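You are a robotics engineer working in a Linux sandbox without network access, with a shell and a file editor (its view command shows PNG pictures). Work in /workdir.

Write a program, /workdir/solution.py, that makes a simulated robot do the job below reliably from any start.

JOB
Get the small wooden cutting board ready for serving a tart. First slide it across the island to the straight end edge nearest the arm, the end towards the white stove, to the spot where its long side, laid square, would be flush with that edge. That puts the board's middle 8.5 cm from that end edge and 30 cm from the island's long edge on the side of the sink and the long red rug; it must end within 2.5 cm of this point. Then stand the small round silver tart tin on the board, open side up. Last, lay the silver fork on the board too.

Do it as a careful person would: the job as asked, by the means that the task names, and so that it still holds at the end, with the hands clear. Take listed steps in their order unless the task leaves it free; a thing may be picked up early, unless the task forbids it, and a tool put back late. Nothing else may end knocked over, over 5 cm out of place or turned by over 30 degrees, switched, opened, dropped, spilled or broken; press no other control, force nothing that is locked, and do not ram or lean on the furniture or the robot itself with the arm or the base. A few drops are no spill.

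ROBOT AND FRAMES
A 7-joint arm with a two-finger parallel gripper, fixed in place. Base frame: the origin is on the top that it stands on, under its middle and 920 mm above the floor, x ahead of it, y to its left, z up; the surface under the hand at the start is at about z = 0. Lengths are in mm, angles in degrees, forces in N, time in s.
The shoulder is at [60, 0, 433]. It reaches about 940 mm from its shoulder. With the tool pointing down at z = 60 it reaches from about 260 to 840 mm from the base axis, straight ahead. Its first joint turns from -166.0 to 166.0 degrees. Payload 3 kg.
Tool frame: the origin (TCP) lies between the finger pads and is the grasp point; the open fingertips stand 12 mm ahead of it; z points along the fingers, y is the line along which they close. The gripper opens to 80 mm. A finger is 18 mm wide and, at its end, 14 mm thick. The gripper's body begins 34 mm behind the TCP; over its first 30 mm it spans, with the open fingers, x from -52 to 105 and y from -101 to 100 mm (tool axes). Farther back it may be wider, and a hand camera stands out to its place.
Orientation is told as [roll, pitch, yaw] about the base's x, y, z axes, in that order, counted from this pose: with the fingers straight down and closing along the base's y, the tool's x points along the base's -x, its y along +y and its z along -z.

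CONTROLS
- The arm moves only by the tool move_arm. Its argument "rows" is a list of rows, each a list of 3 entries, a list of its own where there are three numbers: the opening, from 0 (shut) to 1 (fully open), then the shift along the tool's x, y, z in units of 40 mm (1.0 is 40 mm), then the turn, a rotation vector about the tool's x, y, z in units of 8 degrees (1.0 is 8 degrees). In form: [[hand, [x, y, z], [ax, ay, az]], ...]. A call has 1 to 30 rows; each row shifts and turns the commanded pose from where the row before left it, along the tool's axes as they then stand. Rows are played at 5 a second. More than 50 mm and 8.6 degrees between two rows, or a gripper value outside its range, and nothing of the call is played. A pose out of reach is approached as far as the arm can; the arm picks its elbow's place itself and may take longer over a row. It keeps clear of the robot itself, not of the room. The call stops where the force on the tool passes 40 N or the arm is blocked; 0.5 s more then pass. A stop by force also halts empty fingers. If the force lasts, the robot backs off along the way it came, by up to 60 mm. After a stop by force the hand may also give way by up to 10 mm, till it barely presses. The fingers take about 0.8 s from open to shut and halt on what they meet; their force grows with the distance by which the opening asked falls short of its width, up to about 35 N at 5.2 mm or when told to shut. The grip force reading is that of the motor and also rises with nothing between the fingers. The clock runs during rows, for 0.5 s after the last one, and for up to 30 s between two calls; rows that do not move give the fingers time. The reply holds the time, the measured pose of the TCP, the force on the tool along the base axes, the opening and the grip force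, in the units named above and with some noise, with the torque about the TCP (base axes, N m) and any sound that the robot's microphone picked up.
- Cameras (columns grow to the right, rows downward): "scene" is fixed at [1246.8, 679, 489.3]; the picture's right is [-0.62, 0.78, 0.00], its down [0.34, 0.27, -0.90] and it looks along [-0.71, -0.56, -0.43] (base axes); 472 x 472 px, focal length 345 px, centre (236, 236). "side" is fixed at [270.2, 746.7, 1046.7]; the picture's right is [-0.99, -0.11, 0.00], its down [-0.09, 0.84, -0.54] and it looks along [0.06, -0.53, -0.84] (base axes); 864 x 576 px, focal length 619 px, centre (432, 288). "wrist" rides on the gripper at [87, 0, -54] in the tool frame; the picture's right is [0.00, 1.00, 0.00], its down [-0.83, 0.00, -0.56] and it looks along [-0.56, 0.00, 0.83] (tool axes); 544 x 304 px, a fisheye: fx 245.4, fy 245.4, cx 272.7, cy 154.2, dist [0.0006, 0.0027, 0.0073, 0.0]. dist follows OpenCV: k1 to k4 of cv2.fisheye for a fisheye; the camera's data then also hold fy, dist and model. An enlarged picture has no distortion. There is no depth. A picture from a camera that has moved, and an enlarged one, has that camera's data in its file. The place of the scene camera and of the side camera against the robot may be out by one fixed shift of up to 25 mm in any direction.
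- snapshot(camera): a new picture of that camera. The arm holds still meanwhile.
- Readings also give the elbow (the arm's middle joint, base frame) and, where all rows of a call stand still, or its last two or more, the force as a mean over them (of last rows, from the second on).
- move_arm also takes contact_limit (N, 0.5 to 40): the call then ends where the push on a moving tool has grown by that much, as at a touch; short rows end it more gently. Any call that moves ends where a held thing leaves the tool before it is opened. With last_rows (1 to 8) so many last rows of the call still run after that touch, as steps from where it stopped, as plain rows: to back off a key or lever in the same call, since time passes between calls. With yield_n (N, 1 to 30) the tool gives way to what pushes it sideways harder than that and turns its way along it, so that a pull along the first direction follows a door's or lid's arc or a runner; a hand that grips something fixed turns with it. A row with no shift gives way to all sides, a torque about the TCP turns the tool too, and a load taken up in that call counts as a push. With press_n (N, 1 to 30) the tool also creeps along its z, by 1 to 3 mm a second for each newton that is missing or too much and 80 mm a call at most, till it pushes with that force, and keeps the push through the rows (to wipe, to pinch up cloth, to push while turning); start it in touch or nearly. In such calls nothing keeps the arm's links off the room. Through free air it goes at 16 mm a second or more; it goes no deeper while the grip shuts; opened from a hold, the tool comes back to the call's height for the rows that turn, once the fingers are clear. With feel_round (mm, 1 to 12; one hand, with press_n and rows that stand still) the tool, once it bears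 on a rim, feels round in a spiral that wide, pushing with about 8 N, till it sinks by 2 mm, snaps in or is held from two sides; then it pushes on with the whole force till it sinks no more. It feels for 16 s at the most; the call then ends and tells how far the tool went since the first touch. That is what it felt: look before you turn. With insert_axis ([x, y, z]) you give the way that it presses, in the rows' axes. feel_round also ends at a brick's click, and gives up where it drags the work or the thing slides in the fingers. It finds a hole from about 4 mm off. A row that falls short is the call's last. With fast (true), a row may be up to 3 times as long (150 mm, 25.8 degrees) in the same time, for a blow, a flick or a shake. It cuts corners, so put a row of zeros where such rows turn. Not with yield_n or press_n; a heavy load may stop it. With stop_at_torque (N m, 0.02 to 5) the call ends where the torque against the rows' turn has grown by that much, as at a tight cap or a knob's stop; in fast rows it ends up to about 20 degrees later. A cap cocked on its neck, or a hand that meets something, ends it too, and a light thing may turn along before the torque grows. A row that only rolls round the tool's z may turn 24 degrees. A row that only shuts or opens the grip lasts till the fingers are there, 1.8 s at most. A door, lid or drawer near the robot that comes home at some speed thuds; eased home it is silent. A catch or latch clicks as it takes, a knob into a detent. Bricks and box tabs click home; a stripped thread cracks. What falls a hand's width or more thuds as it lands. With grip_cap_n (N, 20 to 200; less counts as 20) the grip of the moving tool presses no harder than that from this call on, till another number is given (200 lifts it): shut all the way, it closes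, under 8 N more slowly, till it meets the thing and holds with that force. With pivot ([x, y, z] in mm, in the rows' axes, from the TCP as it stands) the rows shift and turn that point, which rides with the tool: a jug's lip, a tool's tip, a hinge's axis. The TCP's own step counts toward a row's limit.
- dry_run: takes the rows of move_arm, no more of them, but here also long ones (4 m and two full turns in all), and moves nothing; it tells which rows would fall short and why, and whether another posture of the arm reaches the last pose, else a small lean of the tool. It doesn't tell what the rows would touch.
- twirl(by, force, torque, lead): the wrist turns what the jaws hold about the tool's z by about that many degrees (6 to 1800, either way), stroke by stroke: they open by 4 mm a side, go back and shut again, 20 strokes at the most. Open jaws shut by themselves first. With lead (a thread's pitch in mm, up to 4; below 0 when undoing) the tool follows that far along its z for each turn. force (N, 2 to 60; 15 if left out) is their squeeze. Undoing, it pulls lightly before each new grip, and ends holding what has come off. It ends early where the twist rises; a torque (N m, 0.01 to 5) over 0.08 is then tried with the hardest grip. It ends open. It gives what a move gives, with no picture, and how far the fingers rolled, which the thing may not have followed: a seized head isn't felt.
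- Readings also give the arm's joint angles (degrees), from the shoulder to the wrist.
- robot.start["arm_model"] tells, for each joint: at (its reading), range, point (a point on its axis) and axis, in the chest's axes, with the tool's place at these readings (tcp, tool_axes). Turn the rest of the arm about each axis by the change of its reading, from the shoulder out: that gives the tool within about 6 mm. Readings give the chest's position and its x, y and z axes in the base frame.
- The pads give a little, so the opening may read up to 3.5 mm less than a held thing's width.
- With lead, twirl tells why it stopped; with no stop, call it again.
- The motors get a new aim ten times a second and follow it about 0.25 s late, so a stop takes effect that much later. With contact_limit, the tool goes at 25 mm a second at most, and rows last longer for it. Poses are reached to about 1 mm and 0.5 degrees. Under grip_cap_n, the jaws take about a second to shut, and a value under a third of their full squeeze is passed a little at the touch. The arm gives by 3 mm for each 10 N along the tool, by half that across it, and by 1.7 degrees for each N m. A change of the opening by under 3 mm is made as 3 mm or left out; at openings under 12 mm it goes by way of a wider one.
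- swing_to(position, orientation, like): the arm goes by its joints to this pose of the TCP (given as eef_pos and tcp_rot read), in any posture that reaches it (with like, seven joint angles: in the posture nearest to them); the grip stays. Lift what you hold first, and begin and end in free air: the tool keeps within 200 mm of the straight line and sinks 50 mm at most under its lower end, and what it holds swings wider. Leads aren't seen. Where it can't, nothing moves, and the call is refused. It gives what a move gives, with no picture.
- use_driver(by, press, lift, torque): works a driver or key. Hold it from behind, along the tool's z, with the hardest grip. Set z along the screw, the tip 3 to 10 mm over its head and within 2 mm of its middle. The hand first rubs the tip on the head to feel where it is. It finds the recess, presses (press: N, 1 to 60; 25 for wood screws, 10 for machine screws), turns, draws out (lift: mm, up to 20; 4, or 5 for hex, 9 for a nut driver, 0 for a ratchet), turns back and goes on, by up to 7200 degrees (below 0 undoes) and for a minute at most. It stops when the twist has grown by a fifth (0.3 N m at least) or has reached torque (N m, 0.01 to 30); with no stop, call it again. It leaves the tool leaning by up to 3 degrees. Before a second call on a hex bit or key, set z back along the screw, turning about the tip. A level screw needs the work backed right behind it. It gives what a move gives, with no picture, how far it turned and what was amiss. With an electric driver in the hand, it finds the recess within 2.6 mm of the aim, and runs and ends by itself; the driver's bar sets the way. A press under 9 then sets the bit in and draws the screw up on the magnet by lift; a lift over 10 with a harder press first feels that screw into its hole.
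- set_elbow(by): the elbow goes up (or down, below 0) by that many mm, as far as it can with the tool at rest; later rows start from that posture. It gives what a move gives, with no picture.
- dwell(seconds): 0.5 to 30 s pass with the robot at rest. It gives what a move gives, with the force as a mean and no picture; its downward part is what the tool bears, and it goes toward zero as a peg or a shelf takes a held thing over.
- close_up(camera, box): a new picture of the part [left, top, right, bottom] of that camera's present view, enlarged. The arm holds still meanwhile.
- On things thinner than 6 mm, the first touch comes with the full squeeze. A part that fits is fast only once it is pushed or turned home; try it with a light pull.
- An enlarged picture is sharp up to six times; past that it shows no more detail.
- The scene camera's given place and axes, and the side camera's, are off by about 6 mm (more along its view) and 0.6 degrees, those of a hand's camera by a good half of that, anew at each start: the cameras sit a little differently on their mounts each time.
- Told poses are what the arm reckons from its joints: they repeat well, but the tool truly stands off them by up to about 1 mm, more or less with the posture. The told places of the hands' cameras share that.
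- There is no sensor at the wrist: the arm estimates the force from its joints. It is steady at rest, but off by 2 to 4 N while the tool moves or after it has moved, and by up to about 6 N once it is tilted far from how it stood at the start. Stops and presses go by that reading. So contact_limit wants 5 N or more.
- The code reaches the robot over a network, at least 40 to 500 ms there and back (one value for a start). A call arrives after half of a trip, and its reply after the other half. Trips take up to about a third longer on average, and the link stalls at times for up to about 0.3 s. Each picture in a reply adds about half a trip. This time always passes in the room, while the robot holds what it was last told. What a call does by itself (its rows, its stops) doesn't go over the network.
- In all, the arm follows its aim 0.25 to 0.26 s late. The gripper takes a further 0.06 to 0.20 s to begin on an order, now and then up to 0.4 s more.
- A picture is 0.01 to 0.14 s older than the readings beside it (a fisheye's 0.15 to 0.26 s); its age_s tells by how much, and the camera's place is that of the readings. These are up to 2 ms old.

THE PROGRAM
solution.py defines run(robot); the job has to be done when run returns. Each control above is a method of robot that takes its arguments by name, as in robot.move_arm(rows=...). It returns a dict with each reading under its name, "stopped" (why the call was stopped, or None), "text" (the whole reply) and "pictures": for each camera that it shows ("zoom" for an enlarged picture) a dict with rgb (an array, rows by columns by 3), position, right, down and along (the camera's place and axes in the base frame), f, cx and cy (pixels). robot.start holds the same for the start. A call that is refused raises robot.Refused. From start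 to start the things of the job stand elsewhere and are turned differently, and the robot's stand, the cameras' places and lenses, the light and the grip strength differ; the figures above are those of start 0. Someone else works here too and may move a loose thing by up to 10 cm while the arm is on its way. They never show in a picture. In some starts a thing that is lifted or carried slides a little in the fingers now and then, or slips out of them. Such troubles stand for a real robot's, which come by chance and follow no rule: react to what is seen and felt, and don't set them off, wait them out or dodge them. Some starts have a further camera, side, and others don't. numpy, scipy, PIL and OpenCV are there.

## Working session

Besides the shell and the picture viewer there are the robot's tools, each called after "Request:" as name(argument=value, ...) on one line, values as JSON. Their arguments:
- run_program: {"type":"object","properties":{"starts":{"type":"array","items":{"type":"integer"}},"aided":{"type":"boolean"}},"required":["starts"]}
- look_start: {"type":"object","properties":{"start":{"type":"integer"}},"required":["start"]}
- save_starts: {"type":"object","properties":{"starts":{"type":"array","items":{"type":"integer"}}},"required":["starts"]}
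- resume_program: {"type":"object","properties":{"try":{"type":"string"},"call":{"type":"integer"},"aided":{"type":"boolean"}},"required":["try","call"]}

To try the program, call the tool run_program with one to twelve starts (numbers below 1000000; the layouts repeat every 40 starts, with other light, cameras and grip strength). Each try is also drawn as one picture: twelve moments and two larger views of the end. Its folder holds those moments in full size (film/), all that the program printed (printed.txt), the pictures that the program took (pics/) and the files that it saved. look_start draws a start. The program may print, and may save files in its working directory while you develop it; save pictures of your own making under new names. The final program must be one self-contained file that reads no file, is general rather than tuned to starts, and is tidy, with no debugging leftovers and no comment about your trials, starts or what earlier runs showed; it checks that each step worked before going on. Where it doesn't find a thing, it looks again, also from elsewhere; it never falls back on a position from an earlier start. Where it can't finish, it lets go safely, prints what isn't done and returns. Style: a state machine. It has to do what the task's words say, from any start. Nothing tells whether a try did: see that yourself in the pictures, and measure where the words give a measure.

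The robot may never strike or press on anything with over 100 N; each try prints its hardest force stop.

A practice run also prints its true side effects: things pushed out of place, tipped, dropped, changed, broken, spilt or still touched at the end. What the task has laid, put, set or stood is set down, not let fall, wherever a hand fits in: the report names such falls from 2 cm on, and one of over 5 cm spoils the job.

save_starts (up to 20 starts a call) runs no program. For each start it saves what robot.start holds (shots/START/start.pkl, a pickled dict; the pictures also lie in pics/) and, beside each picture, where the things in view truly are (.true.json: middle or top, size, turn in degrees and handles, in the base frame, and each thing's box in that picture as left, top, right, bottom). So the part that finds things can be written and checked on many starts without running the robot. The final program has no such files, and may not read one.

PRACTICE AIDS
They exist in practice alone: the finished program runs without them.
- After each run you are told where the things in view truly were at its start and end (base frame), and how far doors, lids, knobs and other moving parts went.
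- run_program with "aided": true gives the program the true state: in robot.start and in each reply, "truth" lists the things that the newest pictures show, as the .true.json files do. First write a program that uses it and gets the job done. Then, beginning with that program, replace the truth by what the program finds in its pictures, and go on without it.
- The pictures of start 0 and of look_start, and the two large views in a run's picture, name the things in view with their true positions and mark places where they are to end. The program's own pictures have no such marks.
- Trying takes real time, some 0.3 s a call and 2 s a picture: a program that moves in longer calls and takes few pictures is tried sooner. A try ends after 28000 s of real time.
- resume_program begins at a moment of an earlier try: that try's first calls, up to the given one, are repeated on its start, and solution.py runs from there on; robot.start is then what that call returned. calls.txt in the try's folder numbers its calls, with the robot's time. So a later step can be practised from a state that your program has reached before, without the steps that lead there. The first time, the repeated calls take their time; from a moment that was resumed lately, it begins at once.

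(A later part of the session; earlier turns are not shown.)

```bash
cd /workdir && ls && cat build.sh && wc -l src/*.py && cat src/a_head.py src/b_view.py
```

```text
build.sh
dev
final.py
pics
runs
shots
solution.py
src
start0
#!/bin/sh
cd /workdir; cat src/[a-z]_*.py > final.py
if [ "$1" = dev ]; then cat final.py dev/devtail.py > solution.py; else cp final.py solution.py; fi
python -c "import solution" && wc -l solution.py
  106 src/a_head.py
  131 src/b_view.py
  172 src/c_find.py
  114 src/d_island.py
  199 src/e_arm.py
   61 src/f_things.py
  326 src/g_job.py
 1109 total
"""Slide the cutting board to the island's end edge, then put the tart tin and the fork on it.

Everything is found with the hand camera: its pictures are laid flat on the island's top and
searched for the outlines of the things. Lengths are in mm, angles in degrees, forces in N.
"""
from collections import Counter
from copy import copy
from dataclasses import dataclass, replace
from enum import Enum, auto
from itertools import product
from typing import Callable

import cv2
import numpy as np
from scipy import fft
from scipy.ndimage import map_coordinates, maximum_filter
from scipy.optimize import least_squares, minimize
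from scipy.spatial.transform import Rotation

# The job and its things.
GOAL_FROM_END, GOAL_FROM_SIDE, GOAL_TOLERANCE = 85.0, 300.0, 25.0
BOARD_LENGTH, BOARD_WIDTH, BOARD_TOP = 260.0, 170.0, 22.0
TIN_RIM, TIN_FLOOR, TIN_HEIGHT = 41.5, 26.0, 24.0
FLAT_HEIGHT, CLUTTER_HEIGHT = 9.0, 34.0

# The robot.
UP = np.array([0.0, 0.0, 1.0])
TOOL_DOWN = np.diag([-1.0, 1.0, -1.0])
SHOULDER = np.array([60.0, 0.0, 433.0])
WRIST_BEHIND, WRIST_ASIDE, EASY_STRETCH = 210.7, 88.0, 695.0
TWIST_MIDDLE, EASY_TWIST = 45.0, 130.0
FINGERTIP, FULL_OPENING = 12.0, 80.0
CAMERA_IN_TOOL = np.array([87.0, 0.0, -54.0])
NEAREST_CAMERA = 280.0          # from the shoulder's axis
CLEAR_SIGHT = 22.0              # the middle of the camera's free view, off the tool's z axis

# How it works.
TRAVEL_HEIGHT, CARRY_HEIGHT, CARRY_OVER_BOARD, HOVER = 120.0, 44.0, 36.0, 34.0
TOUCH_FORCE, SLIDE_FORCE = 6.0, 12.0


# ---------------------------------------------------------------------------- geometry

def turn(axis, degrees):
    return Rotation.from_euler(axis, degrees, degrees=True).as_matrix()


def heading(degrees):
    """The level unit vector with this bearing."""
    return np.array([np.cos(np.radians(degrees)), np.sin(np.radians(degrees)), 0.0])


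def bearing(vector):
    return float(np.degrees(np.arctan2(vector[1], vector[0])))


def wrap(degrees, period=360.0):
    return (degrees + period / 2) % period - period / 2


def at_height(point, z):
    return np.array([point[0], point[1], z], float)


def level_distance(a, b):
    return float(np.hypot(a[0] - b[0], a[1] - b[1]))


def around_shoulder(radius, azimuth, z):
    return at_height(SHOULDER + radius * heading(azimuth), z)


@dataclass
class Place:
    """A point with a bearing: where a thing lies, or a frame on the island's top."""
    point: np.ndarray
    yaw: float = 0.0
    score: float = 0.0

    def to_base(self, x, y, z=0.0):
        return self.point + turn("z", self.yaw) @ [x, y, z]

    def from_base(self, points):
        return (points - self.point) @ turn("z", self.yaw)


class Grid:
    """A level raster round a place; columns run along its x axis and rows along its y axis."""

    def __init__(self, place, half_x, half_y, cell):
        self.place, self.cell = place, cell
        self.xs = np.arange(-half_x, half_x + cell / 2, cell)
        self.ys = np.arange(-half_y, half_y + cell / 2, cell)
        x, y = np.meshgrid(self.xs, self.ys)
        self.points = (place.point + x[..., None] * heading(place.yaw)
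                       + y[..., None] * heading(place.yaw + 90)).astype(np.float32)

    def cells(self, points):
        x, y, _ = np.moveaxis(self.place.from_base(points), -1, 0)
        return (x - self.xs[0]) / self.cell, (y - self.ys[0]) / self.cell

    def point(self, column, row):
        x = self.xs[0] + np.asarray(column, float)[..., None] * self.cell
        y = self.ys[0] + np.asarray(row, float)[..., None] * self.cell
        return self.place.point + x * heading(self.place.yaw) + y * heading(self.place.yaw + 90)


# ---------------------------------------------------------------------------- pictures

class View:
    """One picture of the hand camera. `mount` is the shared correction of the camera's seat."""

    def __init__(self, picture, tool_point, tool_axes, opening, mount):
        self.picture, self.opening, self.mount = picture, opening, mount
        self.tool_point, self.tool_axes = tool_point, tool_axes

    def camera(self, mount=None):
        mount = self.mount if mount is None else mount
        axes = np.column_stack([self.picture[key] for key in ("right", "down", "along")])
        twist = Rotation.from_rotvec(mount[3:], degrees=True).as_matrix()
        return self.picture["position"] + axes @ mount[:3], axes @ twist

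    def rays(self, points):
        position, axes = self.camera()
        return (points - position.astype(points.dtype)) @ axes.astype(points.dtype)

    def pixels(self, points):
        x, y, z = np.moveaxis(self.rays(points), -1, 0)
        if "dist" in self.picture:
            off_axis = np.hypot(x, y) + 1e-6
            angle = np.arctan2(off_axis, z)
            bend = sum(k * angle ** (2 * i + 2) for i, k in enumerate(self.picture["dist"]))
            scale = angle * (1 + bend) / off_axis
        else:
            scale = 1 / np.maximum(z, 1e-3)
        scale = scale * self.picture["f"]
        return self.picture["cx"] + x * scale, self.picture["cy"] + y * scale

    def behind_hand(self, points):
        """Which points the fingers or the gripper's body hide."""
        eye = (self.camera()[0] - self.tool_point) @ self.tool_axes
        sight = (points - self.tool_point) @ self.tool_axes - eye
        hidden = np.zeros(points.shape[:-1], bool)
        for face in (-13.0, 0.0, 13.0):
            share = (face - eye[0]) / np.minimum(sight[..., 0], -1e-3)
            y = np.abs(eye[1] + share * sight[..., 1]) - self.opening / 2
            z = eye[2] + share * sight[..., 2]
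            hidden |= (share < 1) & ((z < -28) | ((z < FINGERTIP + 5) & (y > -7) & (y < 34)))
        return hidden

    def flatten(self, grid):
        """The picture laid on the grid, and where that is really seen."""
        rgb = self.picture["rgb"]
        column, row = (p.astype(np.float32) for p in self.pixels(grid.points))
        rays = self.rays(grid.points)
        seen = ((column > 2) & (column < rgb.shape[1] - 3) & (row > 2) & (row < rgb.shape[0] - 3)
                & (rays[..., 2] > 0.52 * np.linalg.norm(rays, axis=-1))
                & ~self.behind_hand(grid.points))
        flat = cv2.remap(rgb, column, row, cv2.INTER_LINEAR, borderMode=cv2.BORDER_REPLICATE)
        return flat.astype(np.float32), seen

    def sharpness(self, grid):
        """Pixels per mm on the grid, in the foreshortened direction."""
        sight = grid.points - self.camera()[0].astype(np.float32)
        return self.picture["f"] * np.abs(sight[..., 2]) / np.sum(sight ** 2, axis=-1)


def blur(image, sigma):
    return cv2.GaussianBlur(image, (0, 0), sigma)


def shrink(mask, cells):
    return cv2.erode(mask.astype(np.uint8), np.ones((2 * cells + 1,) * 2, np.uint8)) > 0


def disc(cells):
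    return cv2.getStructuringElement(cv2.MORPH_ELLIPSE, (2 * cells + 1,) * 2)


def texture(flat):
    """The fine pattern of a picture, freed of its lighting, as bytes."""
    grey = np.log(flat.mean(axis=-1) + 20)
    fine = blur(grey, 0.8) - blur(grey, 5)
    return np.clip(128 + 45 * fine / np.sqrt(blur(fine ** 2, 12) + 4e-4), 0, 255).astype(np.uint8)


def common_points(first, second, grid):
    """Rays of two views to the same spots of the island's top, with each spot's 2x2 weight."""
    (flat_a, seen_a), (flat_b, seen_b) = first.flatten(grid), second.flatten(grid)
    sharp = np.minimum(first.sharpness(grid), second.sharpness(grid)) > 0.18
    wooden = flat_a[..., 1] - flat_a[..., 2] > 12
    image_a, image_b = texture(flat_a), texture(flat_b)
    mask = (shrink(seen_a & seen_b, 10) & sharp & wooden).astype(np.uint8)
    start = cv2.goodFeaturesToTrack(image_a, 400, 0.02, 8, mask=mask, blockSize=9)
    if start is None:
        return None
    flow = dict(winSize=(21, 21), maxLevel=1)
    end = cv2.calcOpticalFlowPyrLK(image_a, image_b, start, None, **flow)[0]
    back = cv2.calcOpticalFlowPyrLK(image_b, image_a, end, None, **flow)[0]
    start, end, back = start[:, 0], end[:, 0], back[:, 0]
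    kept, weights = [], []
    for i in np.flatnonzero(np.linalg.norm(back - start, axis=1) < 0.5):
        patch_a, patch_b = (cv2.getRectSubPix(image, (21, 21), tuple(map(float, p[i]))).astype(float)
                            for image, p in ((image_a, start), (image_b, end)))
        if min(patch_a.std(), patch_b.std()) > 1 and np.corrcoef(patch_a.ravel(), patch_b.ravel())[0, 1] > 0.8:
            slopes = np.stack([g.ravel() for g in np.gradient(patch_a)[::-1]])
            values, vectors = np.linalg.eigh(slopes @ slopes.T)
            kept.append(i)
            weights.append(np.sqrt(np.abs(values) / values[1])[:, None] * vectors.T)
    if not kept:
        return None
    return first.rays(grid.point(*start[kept].T)), second.rays(grid.point(*end[kept].T)), np.array(weights)


def calibrate(views, mount):
    """Correct the camera's seat, in place, so that the views agree on the island's grain."""
    grid = Grid(Place(np.array([350.0, 0.0, 0.0])), 650, 900, 2.0)

    def on_top(view, rays, guess):
        position, axes = view.camera(guess)
        rays = rays @ axes.T
        return position[:2] - rays[:, :2] * (position[2] / rays[:, 2:])

    def misfit(guess):
        parts = [6 * guess / [3, 3, 7, 0.35, 0.35, 0.35]]
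        for first, second, (rays_a, rays_b, weights) in pairs:
            apart = on_top(first, rays_a, guess) - on_top(second, rays_b, guess)
            apart = np.einsum("nij,nj->ni", weights, apart)
            size = np.sum(apart ** 2, axis=1, keepdims=True) + 1e-9
            parts.append((apart * np.sqrt(np.log1p(size / 0.5) / size) * 2).ravel())
        return np.concatenate(parts)

    for _ in range(2):
        pairs = [(a, b, common_points(a, b, grid)) for a, b in zip(views, views[1:])]
        pairs = [pair for pair in pairs if pair[2] is not None]
        mount[:] = least_squares(misfit, mount, x_scale=[3, 3, 7, 0.35, 0.35, 0.35]).x
```

```bash
cd /workdir && cat src/c_find.py src/d_island.py
```

```text
# ---------------------------------------------------------------------------- outlines

def yellowness(flat):
    """High on the island's wood; low on metal, cloth, rug and floor."""
    return flat[..., 1] - flat[..., 2]


def darkness(flat):
    """Low on the board's pale top; higher in the shade round it."""
    return -flat[..., 0]


@dataclass
class Outline:
    """Points on a thing's edges with their outward normals, both as complex numbers."""
    points: np.ndarray
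    normals: np.ndarray
    height: float
    period: float       # the turn after which it looks the same; 0 if it is round
    tone: Callable      # what rises from the thing to its surroundings
    tone_share: float   # how much that rise counts, against edges of any kind

    def at(self, place):
        """Its points in the base frame, at the level that the thing lies on."""
        spots = self.points * np.exp(1j * np.radians(place.yaw))
        return place.point + np.column_stack([spots.real, spots.imag, np.zeros(len(spots))])


def polygon(corners, step):
    """Points and normals along the sides of a polygon that runs anticlockwise."""
    points, normals = [], []
    for a, b in zip(corners, np.roll(corners, -1)):
        count = max(1, round(abs(b - a) / step))
        points += list(a + (b - a) * (np.arange(count) + 0.5) / count)
        normals += [-1j * (b - a) / abs(b - a)] * count
    return np.array(points), np.array(normals)


def mirrored(half):
    """The whole polygon from its half on the positive side, given from the rear end forwards."""
    half = np.array([complex(*corner) for corner in half])
    return np.concatenate([half.conj(), half[::-1]])


def circle(radius):
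    normals = np.exp(2j * np.pi * np.arange(72) / 72)
    return radius * normals, normals


FORK_SIDE = [(-95, 4), (-82, 8.7), (26, 3.2), (43, 12), (95, 12)]
TINES = [(52, 12), (95, 12), (95, 8.6), (53, 8.6), (53, 5.1), (95, 5.1), (95, 1.7), (53, 1.7)]
BOARD_SIDE = [(-BOARD_LENGTH / 2, BOARD_WIDTH / 2), (BOARD_LENGTH / 2, BOARD_WIDTH / 2)]

BOARD = Outline(*polygon(mirrored(BOARD_SIDE), 3), BOARD_TOP - 1, 180, darkness, 0.65)
TIN = Outline(*circle(TIN_RIM), TIN_HEIGHT, 0, yellowness, 0.6)
TIN_INSIDE = Outline(*circle(TIN_FLOOR), 2, 0, yellowness, 0.0)
FORK = Outline(*polygon(mirrored(FORK_SIDE), 2), 4, 360, yellowness, 0.7)
FORK_TINES = Outline(*polygon(mirrored(TINES), 1.5), 6, 360, yellowness, 0.3)


def slope(image, sigma):
    smooth = blur(image, sigma)
    return (cv2.Sobel(smooth, -1, 1, 0) + 1j * cv2.Sobel(smooth, -1, 0, 1)) / 8


def blend(views, grid, measure):
    """The mean over the views of what `measure` makes of each, the sharper views counting more."""
    total, weights = 0.0, np.float32(1e-6)
    for view in views:
        flat, seen = view.flatten(grid)
        weight = shrink(seen, 3) * view.sharpness(grid) ** 3
        if weight.any():
            exposure = 150 / max(np.median(flat[seen][:, 1]), 30)
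            total = total + measure(flat * np.float32(exposure)) * weight
            weights = weights + weight
    seen = np.broadcast_to(weights > 1e-5, grid.points.shape[:2])
    return total / weights * seen, seen


class Matcher:
    """Looks for one outline in the edges that several views agree on, round a given place."""

    def __init__(self, outline, views, place, half_x, half_y, cell):
        self.outline, self.level = outline, place.point[2]
        self.grid = Grid(Place(place.point + outline.height * UP, place.yaw), half_x, half_y, cell)
        fields, seen = blend(views, self.grid, self.edges)
        self.fields = np.broadcast_to(fields, (2, *seen.shape)).astype(np.complex64)

    def edges(self, flat):
        """Two fields: the rise of the outline's tone, and edges of any kind as doubled angles."""
        wide = max(4.0, 10 / self.grid.cell)
        channels = yellowness(flat), 0.6 * flat.mean(axis=-1), 0.6 * (flat[..., 0] - flat[..., 1])
        slopes = [slope(channel, 1.0) for channel in channels]
        energy = sum(np.abs(s) ** 2 for s in slopes)
        lines = sum(s ** 2 for s in slopes) / (energy + blur(energy, wide) + 2.0)
        lines -= blur(lines.real, wide) + 1j * blur(lines.imag, wide)
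        rise = slope(self.outline.tone(flat), 1.0)
        energy = np.abs(rise) ** 2
        rise /= np.sqrt(energy + blur(energy, wide) + 4.0)
        return np.stack([self.outline.tone_share * rise, 1.5 * (1 - self.outline.tone_share) * lines])

    def turned(self, yaw):
        spin = np.exp(1j * np.radians(yaw - self.grid.place.yaw))
        return self.outline.points * spin / self.grid.cell, self.outline.normals * spin

    def score(self, place):
        """How well the outline fits at that place: near 0 by chance, near 1 at best."""
        cells, normals = self.turned(place.yaw)
        column, row = self.grid.cells(place.point)
        rise, lines = (map_coordinates(field, [row + cells.imag, column + cells.real], order=1)
                       for field in self.fields)
        return float(np.mean(rise * normals.conj() + lines * normals.conj() ** 2).real)

    def refine(self, place):
        """The best fit next to that place."""
        def moved(step):
            return Place(place.point + [step[0], step[1], 0], place.yaw + step[2] * bool(self.outline.period))

        simplex = np.vstack([np.zeros(3), np.diag([self.grid.cell, self.grid.cell, 1.0])])
        found = minimize(lambda step: -self.score(moved(step)), simplex[0], method="Nelder-Mead",
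                         options=dict(initial_simplex=simplex, xatol=0.1, fatol=1e-3))
        return replace(moved(found.x), score=-found.fun)

    def search(self, count=1, allowed=None):
        """The best places for the outline, the best first."""
        rows, columns = self.fields.shape[1:]
        margin = int(np.abs(self.outline.points).max() / self.grid.cell) + 2
        shape = [fft.next_fast_len(max(n, margin) + margin) for n in (rows, columns)]
        spectra = fft.fft2(self.fields, shape)
        best, best_yaw = np.full((rows, columns), -1.0), np.zeros((rows, columns))
        for yaw in self.grid.place.yaw + np.arange(0, self.outline.period or 1, 2.0):
            cells, normals = self.turned(yaw)
            index = np.round(cells.imag).astype(int), np.round(cells.real).astype(int)
            kernels = np.zeros((2, *shape), np.complex64)
            np.add.at(kernels[0], index, normals / len(cells))
            np.add.at(kernels[1], index, normals ** 2 / len(cells))
            fit = fft.ifft2((spectra * fft.fft2(kernels).conj()).sum(axis=0)).real[:rows, :columns]
            best_yaw[fit > best] = yaw
            best = np.maximum(best, fit)
        if allowed is not None:
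            best[~allowed(self.grid.points)] = -1
        peaks = np.argwhere(best == maximum_filter(best, 2 * int(30 / self.grid.cell) + 1))
        peaks = peaks[np.argsort(-best[tuple(peaks.T)])[:count]]
        places = [self.refine(Place(at_height(self.grid.point(column, row), self.level), best_yaw[row, column]))
                  for row, column in peaks]
        return sorted(places, key=lambda place: -place.score)


def wood_share(flat):
    return yellowness(flat) / (flat[..., 1] + 1)


def woodiness(views, place, half_x, half_y):
    """How strongly a patch is coloured like wood."""
    share, seen = blend(views, Grid(place, half_x, half_y, 3.0), wood_share)
    return float(np.median(share[seen])) if seen.any() else 0.0


def same_grain(before, now, board):
    """Whether two views show the board's mottled top in the same place."""
    def mottling(flat):
        grey = np.log(flat.mean(axis=-1) + 20)
        fine = blur(grey, 1.2) - blur(grey, 5)
        return fine / np.sqrt(blur(fine ** 2, 8) + 1e-6)

    grid = Grid(Place(board.to_base(0, 0, BOARD_TOP), board.yaw), BOARD_LENGTH / 2 - 10, BOARD_WIDTH / 2 - 10, 1.0)
    (flat_a, seen_a), (flat_b, seen_b) = before.flatten(grid), now.flatten(grid)
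    both = shrink(seen_a & seen_b & (now.sharpness(grid) > 0.8), 4)
    first, second = mottling(flat_a), mottling(flat_b)[both]
    return both.sum() > 1000 and any(np.corrcoef(np.roll(first, shift, (0, 1))[both], second)[0, 1] > 0.28
                                     for shift in product(range(-6, 7), repeat=2))

# ---------------------------------------------------------------------------- the island

def drop_off(views, grid, direction):
    """At each cell, how sharply the wood's colour ends on going that way (1 is +x, 1j is +y)."""
    fall, seen = blend(views, grid, lambda flat: -(slope(yellowness(flat), 1.2) * np.conj(direction)).real)
    return fall * seen


def fit_edge(along, across, fall, degree):
    """A polynomial through the steepest fall of each line of `fall`, and the share that lies on it."""
    strong = fall.max(axis=1) > 0.3 * np.percentile(fall.max(axis=1), 75)
    along, found = along[strong], across[fall.argmax(axis=1)][strong]
    if len(along) < 20:
        return None, 0.0
    picks = np.random.default_rng(0)
    trials = [np.polyfit(along[i], found[i], degree)
              for i in (picks.choice(len(along), degree + 1, replace=False) for _ in range(200))]
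    near = max((np.abs(np.polyval(trial, along) - found) < 3 for trial in trials), key=np.sum)
    return np.polyfit(along[near], found[near], degree), near.sum() / len(fall)


def guess_goal(views):
    """A first goal from afar. Its x axis runs along the end edge, away from the sink's side,
    and its y axis points over the end edge, which lies across the wood's grain."""
    foot = at_height(SHOULDER, 0)
    grain, seen = blend(views, Grid(Place(foot), 700, 700, 3.0),
                        lambda flat: np.exp(2j * np.angle(slope(flat[..., 0], 1.0))) * (yellowness(flat) > 45))
    across_grain = np.degrees(np.angle(np.sum(grain * seen))) / 2
    ends = []
    for yaw in (across_grain, across_grain + 180):
        grid = Grid(Place(foot + 750 * heading(yaw + 90), yaw), 350, 400, 4.0)
        profile = blur(drop_off(views, grid, 1j), 1.5).mean(axis=1)
        ends.append(Place(grid.place.to_base(0, grid.ys[profile.argmax()]), yaw, profile.max()))
    end = max(ends, key=lambda place: place.score)
    grid = Grid(Place(end.to_base(-500, -GOAL_FROM_END), end.yaw), 400, 40, 4.0)
    profile = blur(drop_off(views, grid, -1), 1.5).mean(axis=0)
    if min(end.score, profile.max()) < 1.5:
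        return None
    return Place(grid.place.to_base(grid.xs[profile.argmax()] + GOAL_FROM_SIDE, 0), end.yaw)


def measure_goal(views, goal):
    """The goal from a fit of the straight end edge and the bowed long edge; None if they don't show."""
    grid = Grid(Place(goal.to_base(50, GOAL_FROM_END), goal.yaw), 300, 45, 1.5)
    line, share = fit_edge(grid.xs, grid.ys, drop_off(views, grid, 1j).T, 1)
    if share < 0.3:
        return None
    end = Place(grid.place.to_base(0, line[1]), goal.yaw + np.degrees(np.arctan(line[0])))
    grid = Grid(Place(end.to_base(-50 - GOAL_FROM_SIDE, -GOAL_FROM_END), end.yaw), 60, 75, 1.5)
    line, share = fit_edge(grid.ys, grid.xs, drop_off(views, grid, -1), 1)
    if share < 0.4:
        return None
    return Place(grid.place.to_base(line[1] + GOAL_FROM_SIDE, 0), end.yaw)


def on_island(goal, points, margin=0.0):
    x, y, _ = np.moveaxis(goal.from_base(points), -1, 0)
    return (y < GOAL_FROM_END - margin) & (x > margin - GOAL_FROM_SIDE)


def on_board(board, points, margin=0.0):
    x, y, _ = np.moveaxis(np.abs(board.from_base(points)), -1, 0)
    return (x < BOARD_LENGTH / 2 - margin) & (y < BOARD_WIDTH / 2 - margin)


class Heights:
    """A map of how high things stand on the island, for keeping the hand and its load clear of them."""

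    def __init__(self, goal, least_wood):
        self.goal, self.least_wood = goal, least_wood
        self.grid = Grid(Place(goal.to_base(290, -280), goal.yaw), 720, 420, 2.0)
        self.map = np.zeros(self.grid.points.shape[:2], np.float32)

    def update(self, views):
        """What breaks the run of the grain over some width is a tall thing; what just isn't wood is a flat one."""
        across, seen = blend(views, self.grid, lambda flat: np.abs(slope(np.log(flat.mean(axis=-1) + 20), 1.0).imag))
        wood, _ = blend(views, self.grid, wood_share)
        seen = seen & (np.max([view.sharpness(self.grid) for view in views], axis=0) > 0.3)
        inside = seen & on_island(self.goal, self.grid.points, 20)
        breaks = inside & (blur(np.asarray(across, np.float32), 2.5) > 0.028)
        tall = cv2.dilate(cv2.erode(breaks.astype(np.uint8), disc(5)), disc(10)) > 0
        self.map[seen] = np.where(tall, CLUTTER_HEIGHT, FLAT_HEIGHT * (inside & (wood < self.least_wood)))[seen]

    def marked(self, outline, place, height, margin=0.0):
        """A copy of the map that has this height within the outline, and for a margin round it."""
        corners = np.round(np.column_stack(self.grid.cells(outline.at(place)))).astype(np.int32)
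        mask = cv2.fillPoly(np.zeros(self.map.shape, np.uint8), [corners], 1)
        mask = cv2.dilate(mask, disc(round(margin / self.grid.cell)))
        marked = copy(self)
        marked.map = np.where(mask, np.float32(height), self.map)
        return marked

    def under(self, points):
        return map_coordinates(self.map, self.grid.cells(points)[::-1], order=0)

    def overlap(self, points):
        """A cost for how far the points would dip into things."""
        return float(np.maximum(self.under(points) - points[:, 2], 0).sum()) / 5

    def barest_way(self, start, end, radius):
        """Two points between start and end that lead a thing of this radius over bare top, inside the edge."""
        def cost(corners):
            path = np.array([start, *corners, end])
            spots = np.linspace(path[:-1], path[1:], 20)
            clutter = spread.under(spots.reshape(-1, 3)).reshape(20, -1).mean(axis=0)
            return np.linalg.norm(np.diff(path, axis=0), axis=1) @ (1 + clutter / 3)

        spread = copy(self)
        spread.map = blur(self.map, 0.4 * radius / self.grid.cell)
        first, last = self.goal.from_base(start)[0], self.goal.from_base(end)[0]
        choices = [[self.goal.to_base(first + share * (last - first), y)
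                    for share in shares for y in range(-60, -341, -40)] for shares in ((0.2, 0.3), (0.45, 0.6))]
        return min(product(*choices), key=cost)
```

```bash
cd /workdir && cat src/e_arm.py src/f_things.py
```

```text
# ---------------------------------------------------------------------------- the arm

@dataclass
class Pose:
    """The tool's point, and its axes as columns."""
    point: np.ndarray
    axes: np.ndarray

    def raised(self, by):
        return Pose(self.point + by * UP, self.axes)

    def at_least(self, height):
        return self.raised(max(height - self.point[2], 0))

    def backed(self, by):
        return Pose(self.point - by * self.axes[:, 2], self.axes)

    def at(self, place):
        """This pose, given in a thing's own frame, for the thing lying at that place."""
        return Pose(place.to_base(*self.point), turn("z", place.yaw) @ self.axes)

    def to_base(self, points):
        return self.point + points @ self.axes.T

    def resembles(self, other):
        return level_distance(self.point, other.point) < 15 and np.trace(self.axes.T @ other.axes) > 2.85

    def attitude(self):
        """As seen from the shoulder: the tool's lean (two parts of a rotation vector) and its twist."""
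        local = turn("z", -bearing(self.point - SHOULDER)) @ self.axes @ TOOL_DOWN
        _, _, sine, cosine = Rotation.from_matrix(local).as_quat()
        twist = wrap(2 * np.degrees(np.arctan2(sine, cosine)) - TWIST_MIDDLE) + TWIST_MIDDLE
        lean = Rotation.from_matrix(local @ turn("z", -twist)).as_rotvec(degrees=True)
        return np.array([lean[0], lean[1], twist])

    def strain(self):
        """0 where the arm is at ease, rising towards the limits of its reach and its twist."""
        z = self.axes[:, 2]
        to_shoulder = SHOULDER - self.point + WRIST_BEHIND * z
        along = to_shoulder @ z
        stretch = np.hypot(along, np.linalg.norm(to_shoulder - along * z) - WRIST_ASIDE)
        twist = abs(self.attitude()[2] - TWIST_MIDDLE)
        return (max(stretch - EASY_STRETCH, 0) / 4) ** 2 + (max(twist - EASY_TWIST, 0) / 4) ** 2


def camera_pose(camera, azimuth, lean):
    """The pose that has the camera at that point, facing that way, the tool leaning out by `lean`."""
    axes = turn("z", azimuth) @ turn("y", -lean) @ TOOL_DOWN
    return Pose(camera - axes @ CAMERA_IN_TOOL, axes)


def viewpoint(target, height, swing=0.0):
    """A pose in reach from which the camera looks steeply down on the target, past the fingers."""
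    azimuth = bearing(target - SHOULDER) + swing
    spot = target - 0.3 * height * heading(azimuth)
    for radius in np.arange(max(level_distance(spot, SHOULDER), NEAREST_CAMERA), 0, -10):
        camera = around_shoulder(radius, bearing(spot - SHOULDER), height)
        tilt = np.degrees(np.arctan2((target - camera) @ heading(azimuth), height))
        pose = camera_pose(camera, azimuth, tilt - CLEAR_SIGHT)
        if pose.strain() < 1:
            break
    return pose


def turning(start, end, points):
    """Poses at points that lead from one pose to another, turning evenly and never through the wrist's stop."""
    first, last = start.attitude(), end.attitude()
    lengths = np.cumsum(np.linalg.norm(np.diff([start.point, *points], axis=0), axis=1) + 1)
    way = []
    for point, length in zip(points, lengths):
        roll, pitch, twist = first + (last - first) * length / lengths[-1]
        lean = Rotation.from_rotvec([roll, pitch, 0], degrees=True).as_matrix()
        way.append(Pose(point, turn("z", bearing(point - SHOULDER)) @ lean @ turn("z", twist) @ TOOL_DOWN))
    return way


def arc(start, end):
    """Poses from one to another, round the shoulder."""
    first, last = ([level_distance(pose.point, SHOULDER), bearing(pose.point - SHOULDER), pose.point[2]]
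                   for pose in (start, end))
    swing = abs(last[1] - first[1]) + abs(end.attitude()[2] - start.attitude()[2])
    return turning(start, end, [around_shoulder(*polar) for polar in np.linspace(first, last, 2 + int(swing / 24))[1:]])


def finger_points(opening):
    return np.array([(x, side * (opening / 2 + y), z) for side in (-1, 1) for x in (-9, 9)
                     for y, z in ((0, FINGERTIP), (14, FINGERTIP), (26, -20))])


def hand_points(opening):
    """Points on the underside of the fingers and, with some room to spare, of the hand and its camera."""
    body = product((-20, 0, 20), range(-100, 101, 10), [-30])
    back = product([-52], range(-40, 41, 20), [-42])
    camera = product((90, 105), (-22, 0, 22), [-36])
    return np.vstack([finger_points(opening), [*body, *back, *camera]])


def tip_height(axes, opening):
    """How high the tool's point is when a fingertip of the hand, turned like this, meets the top."""
    return float(np.max(-finger_points(opening) @ axes[2]))


class Arm:
    """The robot's controls in terms of poses and views."""

    def __init__(self, robot):
        self.robot, self.reading = robot, robot.start
        self.opening = FULL_OPENING
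        self.mount = np.zeros(6)

    @property
    def pose(self):
        return Pose(np.array(self.reading["eef_pos"], float), turn("xyz", self.reading["tcp_rot"]) @ TOOL_DOWN)

    @property
    def gap(self):
        return self.reading["finger_gap"]

    def row(self, shift=np.zeros(3), rotation=np.zeros(3)):
        return [self.opening / FULL_OPENING, (shift / 40).tolist(), (rotation / 8).tolist()]

    def rows(self, way, step, spin):
        rows, pose = [], self.pose
        for target in way:
            shift = target.point - pose.point
            rotation = Rotation.from_matrix(pose.axes.T @ target.axes).as_rotvec(degrees=True)
            count = 1 + int(max(np.linalg.norm(shift) / step, np.linalg.norm(rotation) / spin))
            for i in range(count):
                axes = pose.axes @ Rotation.from_rotvec(rotation * i / count, degrees=True).as_matrix()
                rows.append(self.row(shift @ axes / count, rotation / count))
            pose = target
        return rows

    def play(self, rows, **options):
        """Play rows, in as many calls as they need; False if a call was stopped."""
        for first in range(0, len(rows), 30):
            self.reading = self.robot.move_arm(rows=rows[first:first + 30], **options)
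            if self.reading["stopped"]:
                return False
        return True

    def can_follow(self, way):
        rows = self.rows(way, np.inf, np.inf)
        return "every row is in reach" in self.robot.dry_run(rows=rows[:30])["text"]

    def follow(self, way, step=45, **options):
        return self.play(self.rows(way, step, 8), **options)

    def route(self, pose):
        """The way of the empty hand to a pose: over the things on the island, and down along the fingers."""
        over = pose.backed(max(TRAVEL_HEIGHT - pose.point[2], 0))
        clear = self.pose.at_least(TRAVEL_HEIGHT)
        return [clear, *arc(clear, over), pose]

    def move(self, way, step=45):
        """Go this way through free air and come to rest; False if the hand didn't arrive."""
        for rest in (way, way[-1:]):
            if not self.play(self.rows(rest, step, 8) + [self.row()] * 2):
                return False
            miss = np.linalg.norm(self.pose.point - way[-1].point)
            if miss < 2 or miss > 40:
                break
        return miss < 5

    def feel(self, pose, beyond=0.0):
        """Creep to a pose, and on downwards, till the hand meets something; its height over the pose then."""
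        for _ in range(4):
            before = self.pose.point
            arrived = self.follow([pose.raised(-beyond)], step=10, contact_limit=TOUCH_FORCE)
            height = self.pose.point[2] - pose.point[2]
            if arrived or abs(height) < 2 or np.linalg.norm(self.pose.point - before) < 2:
                break
        return height

    def grip(self, opening):
        if opening != self.opening:
            self.opening = opening
            self.play([self.row()] * 3)

    def view(self, reply, name):
        return View(reply["pictures"][name], self.pose.point, self.pose.axes, self.gap, self.mount)

    def snap(self):
        return self.view(self.robot.snapshot(camera="wrist"), "wrist")

    def look(self, pose):
        self.opening = FULL_OPENING
        self.move(self.route(pose))
        return self.snap()

    def zoom(self, view, point, radius):
        """An enlarged picture of what lies round a point in the present view."""
        centre = np.array(view.pixels(point))
        half = view.picture["f"] * radius / np.linalg.norm(view.rays(point))
        size = np.array(view.picture["rgb"].shape[1::-1])
        low, high = np.clip(centre - half, 0, size - 40), np.clip(centre + half, 40, size)
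        return self.view(self.robot.close_up(camera="wrist", box=[int(n) for n in (*low, *high)]), "zoom")


# ---------------------------------------------------------------------------- the things

@dataclass
class Grip:
    """A way to take a thing, as poses in the thing's own frame."""
    take: Pose      # as the jaws close
    hold: Pose      # with the thing level, once the jaws have lined it up with themselves
    cost: float


@dataclass(eq=False)
class Thing:
    """A thing to be put on the board: how to know it, how to take it and where it may go."""
    step: str
    outline: Outline
    detail: Outline         # tells it from things of like outline
    least_detail: float
    radius: float
    height: float
    opening: float
    held_gaps: tuple        # the least and the greatest gap of the jaws with it between them
    taken_at_top: bool      # whether the fingertips go right down to the top it lies on
    grips: list
    spots: list             # (x, y, yaw, cost) on the board


def tin_grips(opening):
    """Pinches of the sloping wall, one finger inside and one outside, best with the hand along the slope."""
    def pinch(side, roll, flip, pitch):
        axes = turn("x", -roll) @ turn("z", flip) @ turn("y", pitch) @ TOOL_DOWN
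        height = max(TIN_HEIGHT - 2, tip_height(axes, opening) + 1.5)
        return Pose(np.array([0, TIN_RIM - 3, height]), axes).at(Place(np.zeros(3), side))

    return [Grip(pinch(side, roll, flip, pitch), pinch(side, 24, flip, pitch), (22 - roll) / 3 + (pitch / 10) ** 2)
            for side, roll, flip, pitch in product(range(0, 360, 10), (22, 12, 0), (0, 180), range(-30, 31, 10))]


def fork_grips(opening):
    """Grips across the handle, best square to it, upright and near the fork's balance."""
    def across(along, yaw, pitch):
        axes = turn("z", yaw) @ turn("y", pitch) @ TOOL_DOWN
        return Pose(np.array([along, 0, tip_height(axes, opening)]), axes)

    return [Grip(across(along, flip + skew, pitch), across(along, flip, pitch),
                 ((along + 15) / 10) ** 2 + (skew / 6) ** 2 + (pitch / 10) ** 2)
            for along, flip, skew, pitch
            in product((-40, -15, 10), (0, 180), range(-30, 31, 15), range(-30, 31, 5))]


TART_TIN = Thing(
    step="stand the tart tin on the board", outline=TIN, detail=TIN_INSIDE, least_detail=0.4,
    radius=70, height=TIN_HEIGHT, opening=26, held_gaps=(0.9, 8), taken_at_top=False, grips=tin_grips(26),
    spots=[(x, y, yaw, (x + 45) / 45 + (18 - y) / 6) for x, y, yaw in product((-45, 45), (18, -18), range(0, 360, 15))])
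SILVER_FORK = Thing(
    step="lay the fork on the board", outline=FORK, detail=FORK_TINES, least_detail=0.28,
    radius=115, height=FLAT_HEIGHT, opening=34, held_gaps=(3, 17), taken_at_top=True, grips=fork_grips(34),
    spots=[(x, y, yaw, abs(x) / 10 + abs(y + 52) / 15) for x, y, yaw
           in product((-15, 0, 15), (-62, -52, 52, 62), (0, 180))])
THINGS = TART_TIN, SILVER_FORK
```

```bash
cd /workdir && cat src/g_job.py
```

```text
# ---------------------------------------------------------------------------- the job

class State(Enum):
    SURVEY = auto()
    FIND_BOARD = auto()
    SLIDE_BOARD = auto()
    FIND_THING = auto()
    PICK_UP = auto()
    CARRY = auto()
    SET_DOWN = auto()
    GIVE_UP = auto()
    END = auto()


MOST_VISITS = {State.SURVEY: 5, State.FIND_BOARD: 50, State.SLIDE_BOARD: 14, State.FIND_THING: 90,
               State.PICK_UP: 32, State.CARRY: 32, State.SET_DOWN: 16, State.GIVE_UP: 3}
BOARD_STEP = "slide the board to the end edge"


class Job:
    """The state machine. Each state is a method that returns the next state."""

    def __init__(self, robot):
        self.robot, self.arm = robot, Arm(robot)
        self.visits = Counter()
        self.goal = self.heights = None
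        self.board = self.board_view = None
        self.board_done = False
        self.thing = THINGS[0]      # the thing in turn; None once all are on the board
        self.places = {}            # where each thing was last seen or let go
        self.grip = self.destination = None
        self.failed_takes = []
        self.doubted = []           # places at which a last look missed what it expected

    def run(self):
        state = State.SURVEY
        while state is not State.END:
            self.visits[state] += 1
            if self.visits[state] > MOST_VISITS[state]:
                state = State.END if state is State.GIVE_UP else State.GIVE_UP
                continue
            try:
                state = getattr(self, state.name.lower())()
            except self.robot.Refused as refusal:
                print("Refused:", refusal)
                state = State.CARRY if self.holding() and state is not State.GIVE_UP else state
        print("Not done: " + "; ".join(self.steps_left()) + "." if self.steps_left() else "The job is done.")

    def steps_left(self):
        if not self.board_done:
            return [BOARD_STEP] + [thing.step for thing in THINGS]
        return [thing.step for thing in THINGS[THINGS.index(self.thing):]] if self.thing else []

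    # ---- states

    def survey(self):
        """Look over the island from on high, for the goal and for the board."""
        arm = self.arm
        arm.move([arm.pose.at_least(300)])
        azimuths = range(-50, 71, 40) if self.visits[State.SURVEY] % 2 else range(-70, 91, 32)
        views = [arm.look(camera_pose(around_shoulder(340, azimuth, 480), azimuth, -16)) for azimuth in azimuths]
        if self.goal is None:
            calibrate(views, arm.mount)
            guess = guess_goal(views)
            if guess is None:
                return State.SURVEY
            views += [arm.look(viewpoint(guess.to_base(x, 0), 390)) for x in (50, -130)]
            calibrate(views, arm.mount)
            self.goal = measure_goal(views[-2:], guess)
            if self.goal is None:
                return State.SURVEY
            island = Place(self.goal.to_base(100, -150), self.goal.yaw)
            self.heights = Heights(self.goal, least_wood=0.6 * woodiness(views, island, 350, 200))
        self.heights.update(views)
        board = self.board_in(views, self.goal.to_base(250, -280), 650, least=0.35)
        if board is None:
            return State.SURVEY
        self.note_board(board)
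        return State.FIND_BOARD

    def find_board(self):
        """Look at the board from close by. It is checked anew after every step, and the things after it."""
        self.board_done, self.thing = False, THINGS[0]
        for swing in (0, 35, -35):
            self.board_view = self.look(viewpoint(self.board.point, 380, swing))
            board = self.board_in([self.board_view], self.board.point, 260)
            if board:
                break
        else:
            return State.SURVEY
        moved = level_distance(board.point, self.board.point)
        self.note_board(board)
        if moved > 60:
            return State.FIND_BOARD
        exacting = not self.visits[State.PICK_UP] and self.visits[State.SLIDE_BOARD] < 6
        self.board_done = level_distance(board.point, self.goal.point) < (6 if exacting else GOAL_TOLERANCE - 9)
        return State.FIND_THING if self.board_done else State.SLIDE_BOARD

    def slide_board(self):
        """Press two spread fingertips on the board, see that it still lies as it did, and draw it to the goal."""
        arm, heights = self.arm, self.known_heights()
        hand, options = hand_points(FULL_OPENING), []
        for x, y, yaw in product((0, -30, 30, -60, 60), (-25, 0, 25, 45), (90, 60, 120)):
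            start = Pose(np.array([x, y, BOARD_TOP + FINGERTIP]), turn("z", yaw) @ TOOL_DOWN)
            # The fingers end behind the goal, so that no board under them can be drawn off the edge.
            end = Pose(start.point - [0, y + 25, 0], start.axes).at(self.goal)
            start = start.at(self.board)
            cramped = max(400 - level_distance(start.point, SHOULDER), 0) / 15
            cost = (abs(x) + y + abs(yaw - 90)) / 40 + cramped + start.strain() + end.strain()
            options.append((cost + heights.overlap(start.to_base(hand)), (start, end)))
        stroke = self.choose(options, lambda stroke: [*arm.route(stroke[0]), stroke[1]])
        if stroke is None:
            return State.FIND_BOARD
        start, end = stroke
        landed = arm.move(arm.route(start.backed(HOVER))) and abs(arm.feel(start, beyond=8)) < 5
        if landed and self.go_on(same_grain(self.board_view, arm.snap(), self.board), self.board):
            arm.play([arm.row()] * 3, press_n=SLIDE_FORCE)
            arm.follow([Pose(at_height(end.point, arm.pose.point[2]), end.axes)], step=15, press_n=SLIDE_FORCE)
            self.note_board(Place(self.board.point + at_height(arm.pose.point - start.point, 0), self.goal.yaw))
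        arm.move([arm.pose.raised(50)])
        return State.FIND_BOARD

    def find_thing(self):
        """Find the thing in turn: pass on to the next if it is on the board, or else have it picked up."""
        thing = self.thing
        place = next(filter(None, (self.examine(thing, *guess) for guess in self.guesses(thing))), None)
        if place is None:
            return State.GIVE_UP
        self.places[thing] = place
        if not (place.point[2] > 0 and on_board(self.board, thing.outline.at(place), -5).all()):
            return State.PICK_UP
        self.thing = next(iter(THINGS[THINGS.index(thing) + 1:]), None)
        return State.FIND_THING if self.thing else State.END

    def pick_up(self):
        """Choose a grip clear of the neighbours, see from just above that the thing is still there, and take it."""
        arm, thing, place = self.arm, self.thing, self.places[self.thing]
        heights, hand, options = self.known_heights(without=thing), hand_points(thing.opening), []
        failed = [take for take in self.failed_takes if level_distance(take.point, place.point) < 60]
        for grip in thing.grips:
            take, lifted = grip.take.at(place), grip.hold.at(place).raised(CARRY_HEIGHT)
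            cost = grip.cost + take.strain() + lifted.strain() + abs(take.attitude()[2]) / 90
            cost += 8 * sum(take.resembles(other) for other in failed) + heights.overlap(take.to_base(hand))
            options.append((cost, grip))
        grip = self.choose(options, lambda grip: [*arm.route(grip.take.at(place)),
                                                  grip.hold.at(place).raised(CARRY_HEIGHT)])
        arm.opening = thing.opening
        if grip is None or not arm.move(arm.route(grip.take.at(place).backed(HOVER))):
            return State.FIND_THING
        if not self.go_on(self.still_there(thing, place), place):
            return State.FIND_THING
        self.grip, take = grip, grip.take.at(place)
        if arm.feel(take, beyond=8 * thing.taken_at_top) < 3.5 + 3 * len(failed):
            arm.grip(0)
        if self.holding():
            return State.CARRY
        self.failed_takes.append(take)
        self.let_go()
        return State.FIND_THING

    def carry(self):
        """Carry the thing to a free spot over the board."""
        arm, thing, hold = self.arm, self.thing, self.grip.hold
        heights, hand, options = self.known_heights(without=thing), hand_points(thing.opening), []
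        for x, y, yaw, cost in thing.spots:
            place = Place(self.board.to_base(x, y, BOARD_TOP), self.board.yaw + yaw)
            pose = hold.at(place)
            on_the_way = Pose(0.6 * pose.point + 0.4 * arm.pose.point, pose.axes)
            cost += pose.strain() + on_the_way.strain() + abs(pose.attitude()[2] - arm.pose.attitude()[2]) / 60
            options.append((cost + heights.overlap(np.vstack([pose.to_base(hand), thing.outline.at(place)])), place))
        self.destination = self.choose(options, lambda place: [*self.carry_way(place), hold.at(place)])
        arrived = self.destination and arm.move(self.carry_way(self.destination), step=25)
        if not self.holding():
            return self.lose_hold()
        return State.SET_DOWN if arrived else State.CARRY

    def set_down(self):
        """Lower the thing till it bears, and let go. If the board has been moved, put the thing back first."""
        arm = self.arm
        if not self.go_on(same_grain(self.board_view, arm.snap(), self.board), self.board):
            self.destination = self.places[self.thing]
            arm.move(self.carry_way(self.destination), step=25)
        if not self.holding():
            return self.lose_hold()
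        arm.feel(self.grip.hold.at(self.destination), beyond=BOARD_TOP + 8)
        self.places[self.thing] = self.destination
        self.let_go()
        return State.FIND_BOARD

    def give_up(self):
        """Set down whatever is held, and draw the hand clear."""
        arm = self.arm
        if self.holding():
            arm.feel(Pose(at_height(arm.pose.point, 0), arm.pose.axes))
            self.let_go()
        arm.move([arm.pose.at_least(TRAVEL_HEIGHT)])
        return State.END

    # ---- looking

    def look(self, pose):
        view = self.arm.look(pose)
        self.heights.update([view])
        return view

    def board_in(self, views, point, reach, least=0.5):
        """The board within reach of a point: its outline with wood inside. Its yaw is the one nearer the goal's."""
        matcher = Matcher(BOARD, views, Place(at_height(point, 0), self.goal.yaw), reach, min(reach, 420), 2.5)
        for place in matcher.search(4, lambda points: on_island(self.goal, points)):
            if place.score > least and woodiness(views, place, 110, 65) > self.heights.least_wood:
                return replace(place, yaw=self.goal.yaw + wrap(place.yaw - self.goal.yaw, 180))
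        return None

    def likely_places(self, thing, views, point, reach, cell):
        """The best fits of the thing's outline, on the island's top and on the board, the best first."""
        def allowed(points):
            return on_island(self.goal, points) & (on_board(self.board, points) == bool(level))

        places = []
        for level in (0.0, BOARD_TOP):
            area = Place(at_height(point, level), self.goal.yaw)
            places += Matcher(thing.outline, views, area, reach, min(reach, 420), cell).search(4, allowed)
        return sorted((place for place in places if place.score > 0.35), key=lambda place: -place.score)[:3]

    def guesses(self, thing):
        """Where to look for a thing, and from which side: first where it was, then where new sweeps suggest."""
        if thing in self.places:
            yield self.places[thing].point, 0
        for radius, swing in ((590, 0), (460, 35), (640, -35)):
            views = [self.arm.look(camera_pose(around_shoulder(radius, azimuth, 420), azimuth, -10))
                     for azimuth in self.goal.yaw + np.array([95, 70, 50, 30, 10])]
            self.heights.update(views)
            found = {other: self.likely_places(other, views, self.goal.to_base(290, -280), 680, 2.5)
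                     for other in THINGS if other is thing or other not in self.places}
            self.places.update({other: places[0] for other, places in found.items() if places and other is not thing})
            for place in found[thing]:
                yield place.point, swing
            if thing in self.places:
                yield self.places[thing].point, swing or 20

    def examine(self, thing, point, swing):
        """The thing's place, if a close look shows it near that point, its detail too."""
        view = self.look(viewpoint(point, 280, swing))
        for place in self.likely_places(thing, [view], point, 210, 1.5):
            zoom = self.arm.zoom(view, place.point, thing.radius)
            place = Matcher(thing.outline, [zoom], place, thing.radius, thing.radius, 1.0).refine(place)
            detail = Matcher(thing.detail, [zoom], place, thing.radius, thing.radius, 0.6).refine(place)
            if place.score > 0.45 and detail.score > thing.least_detail and level_distance(detail.point, place.point) < 6:
                return place
        return None

    def still_there(self, thing, place):
        """Whether the hand, from where it is, sees the thing's outline at that place."""
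        seen = Matcher(thing.outline, [self.arm.snap()], place, thing.radius, thing.radius, 1.2).refine(place)
        return seen.score > 0.3 and level_distance(seen.point, place.point) < 10

    # ---- judging and planning

    def go_on(self, as_expected, place):
        """Whether to go on after a last look. A place that was doubted, and then found again, is trusted."""
        if as_expected or any(level_distance(other.point, place.point) < 4 for other in self.doubted):
            return True
        self.doubted.append(place)
        return False

    def note_board(self, board):
        """Take note of the board's new place; what lies on it has gone along."""
        for thing, place in self.places.items():
            if place.point[2] > 0:
                self.places[thing] = Place(board.to_base(*self.board.from_base(place.point)),
                                           place.yaw + board.yaw - self.board.yaw)
        self.board = board

    def holding(self):
        least, most = self.thing.held_gaps
        return self.arm.opening == 0 and least < self.arm.gap < most

    def known_heights(self, without=None):
        """The map, with the board and the things of the job at their known heights."""
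        heights = self.heights.marked(BOARD, self.board, 0, 28)
        for thing, place in self.places.items():
            heights = heights.marked(thing.outline, place, 0, 28)
        heights = heights.marked(BOARD, self.board, BOARD_TOP)
        for thing, place in self.places.items():
            if thing is not without:
                heights = heights.marked(thing.outline, place, place.point[2] + thing.height, 8)
        return heights

    def choose(self, options, way_for):
        """Of (cost, option) pairs, the cheapest option whose way the arm can follow."""
        cheapest = sorted(options, key=lambda pair: pair[0])[:25]
        return next((option for _, option in cheapest if self.arm.can_follow(way_for(option))), None)

    def carry_way(self, place):
        """A low way to just over a place, so that a thing that slips falls only a little, and on bare top."""
        def over(point):
            rise = BOARD_TOP + CARRY_OVER_BOARD if on_board(self.board, point) else CARRY_HEIGHT
            return at_height(point, self.grip.hold.point[2] + rise)

        start, end = self.arm.pose, self.grip.hold.at(place)
        if start.point[2] < over(start.point)[2] - 10:
            start = self.grip.hold.at(self.places[self.thing])
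        start = Pose(over(start.point), start.axes)
        heights = self.known_heights(without=self.thing)
        first, second = map(over, heights.barest_way(start.point, end.point, self.thing.radius))
        points = [*np.linspace(start.point, first, 4)[1:], *np.linspace(first, second, 4)[1:]]
        return [start, *turning(start, Pose(second, end.axes), points), Pose(over(end.point), end.axes)]

    # ---- letting go

    def let_go(self):
        """Open just enough to free the thing, and draw back along the fingers."""
        self.arm.grip(self.thing.opening - 4)
        self.arm.move([self.arm.pose.backed(50)], step=20)

    def lose_hold(self):
        """The thing has slipped out: it is to be looked for under the hand."""
        self.places[self.thing] = Place(at_height(self.arm.pose.point, 0))
        self.let_go()
        return State.FIND_BOARD


def run(robot):
    Job(robot).run()
```

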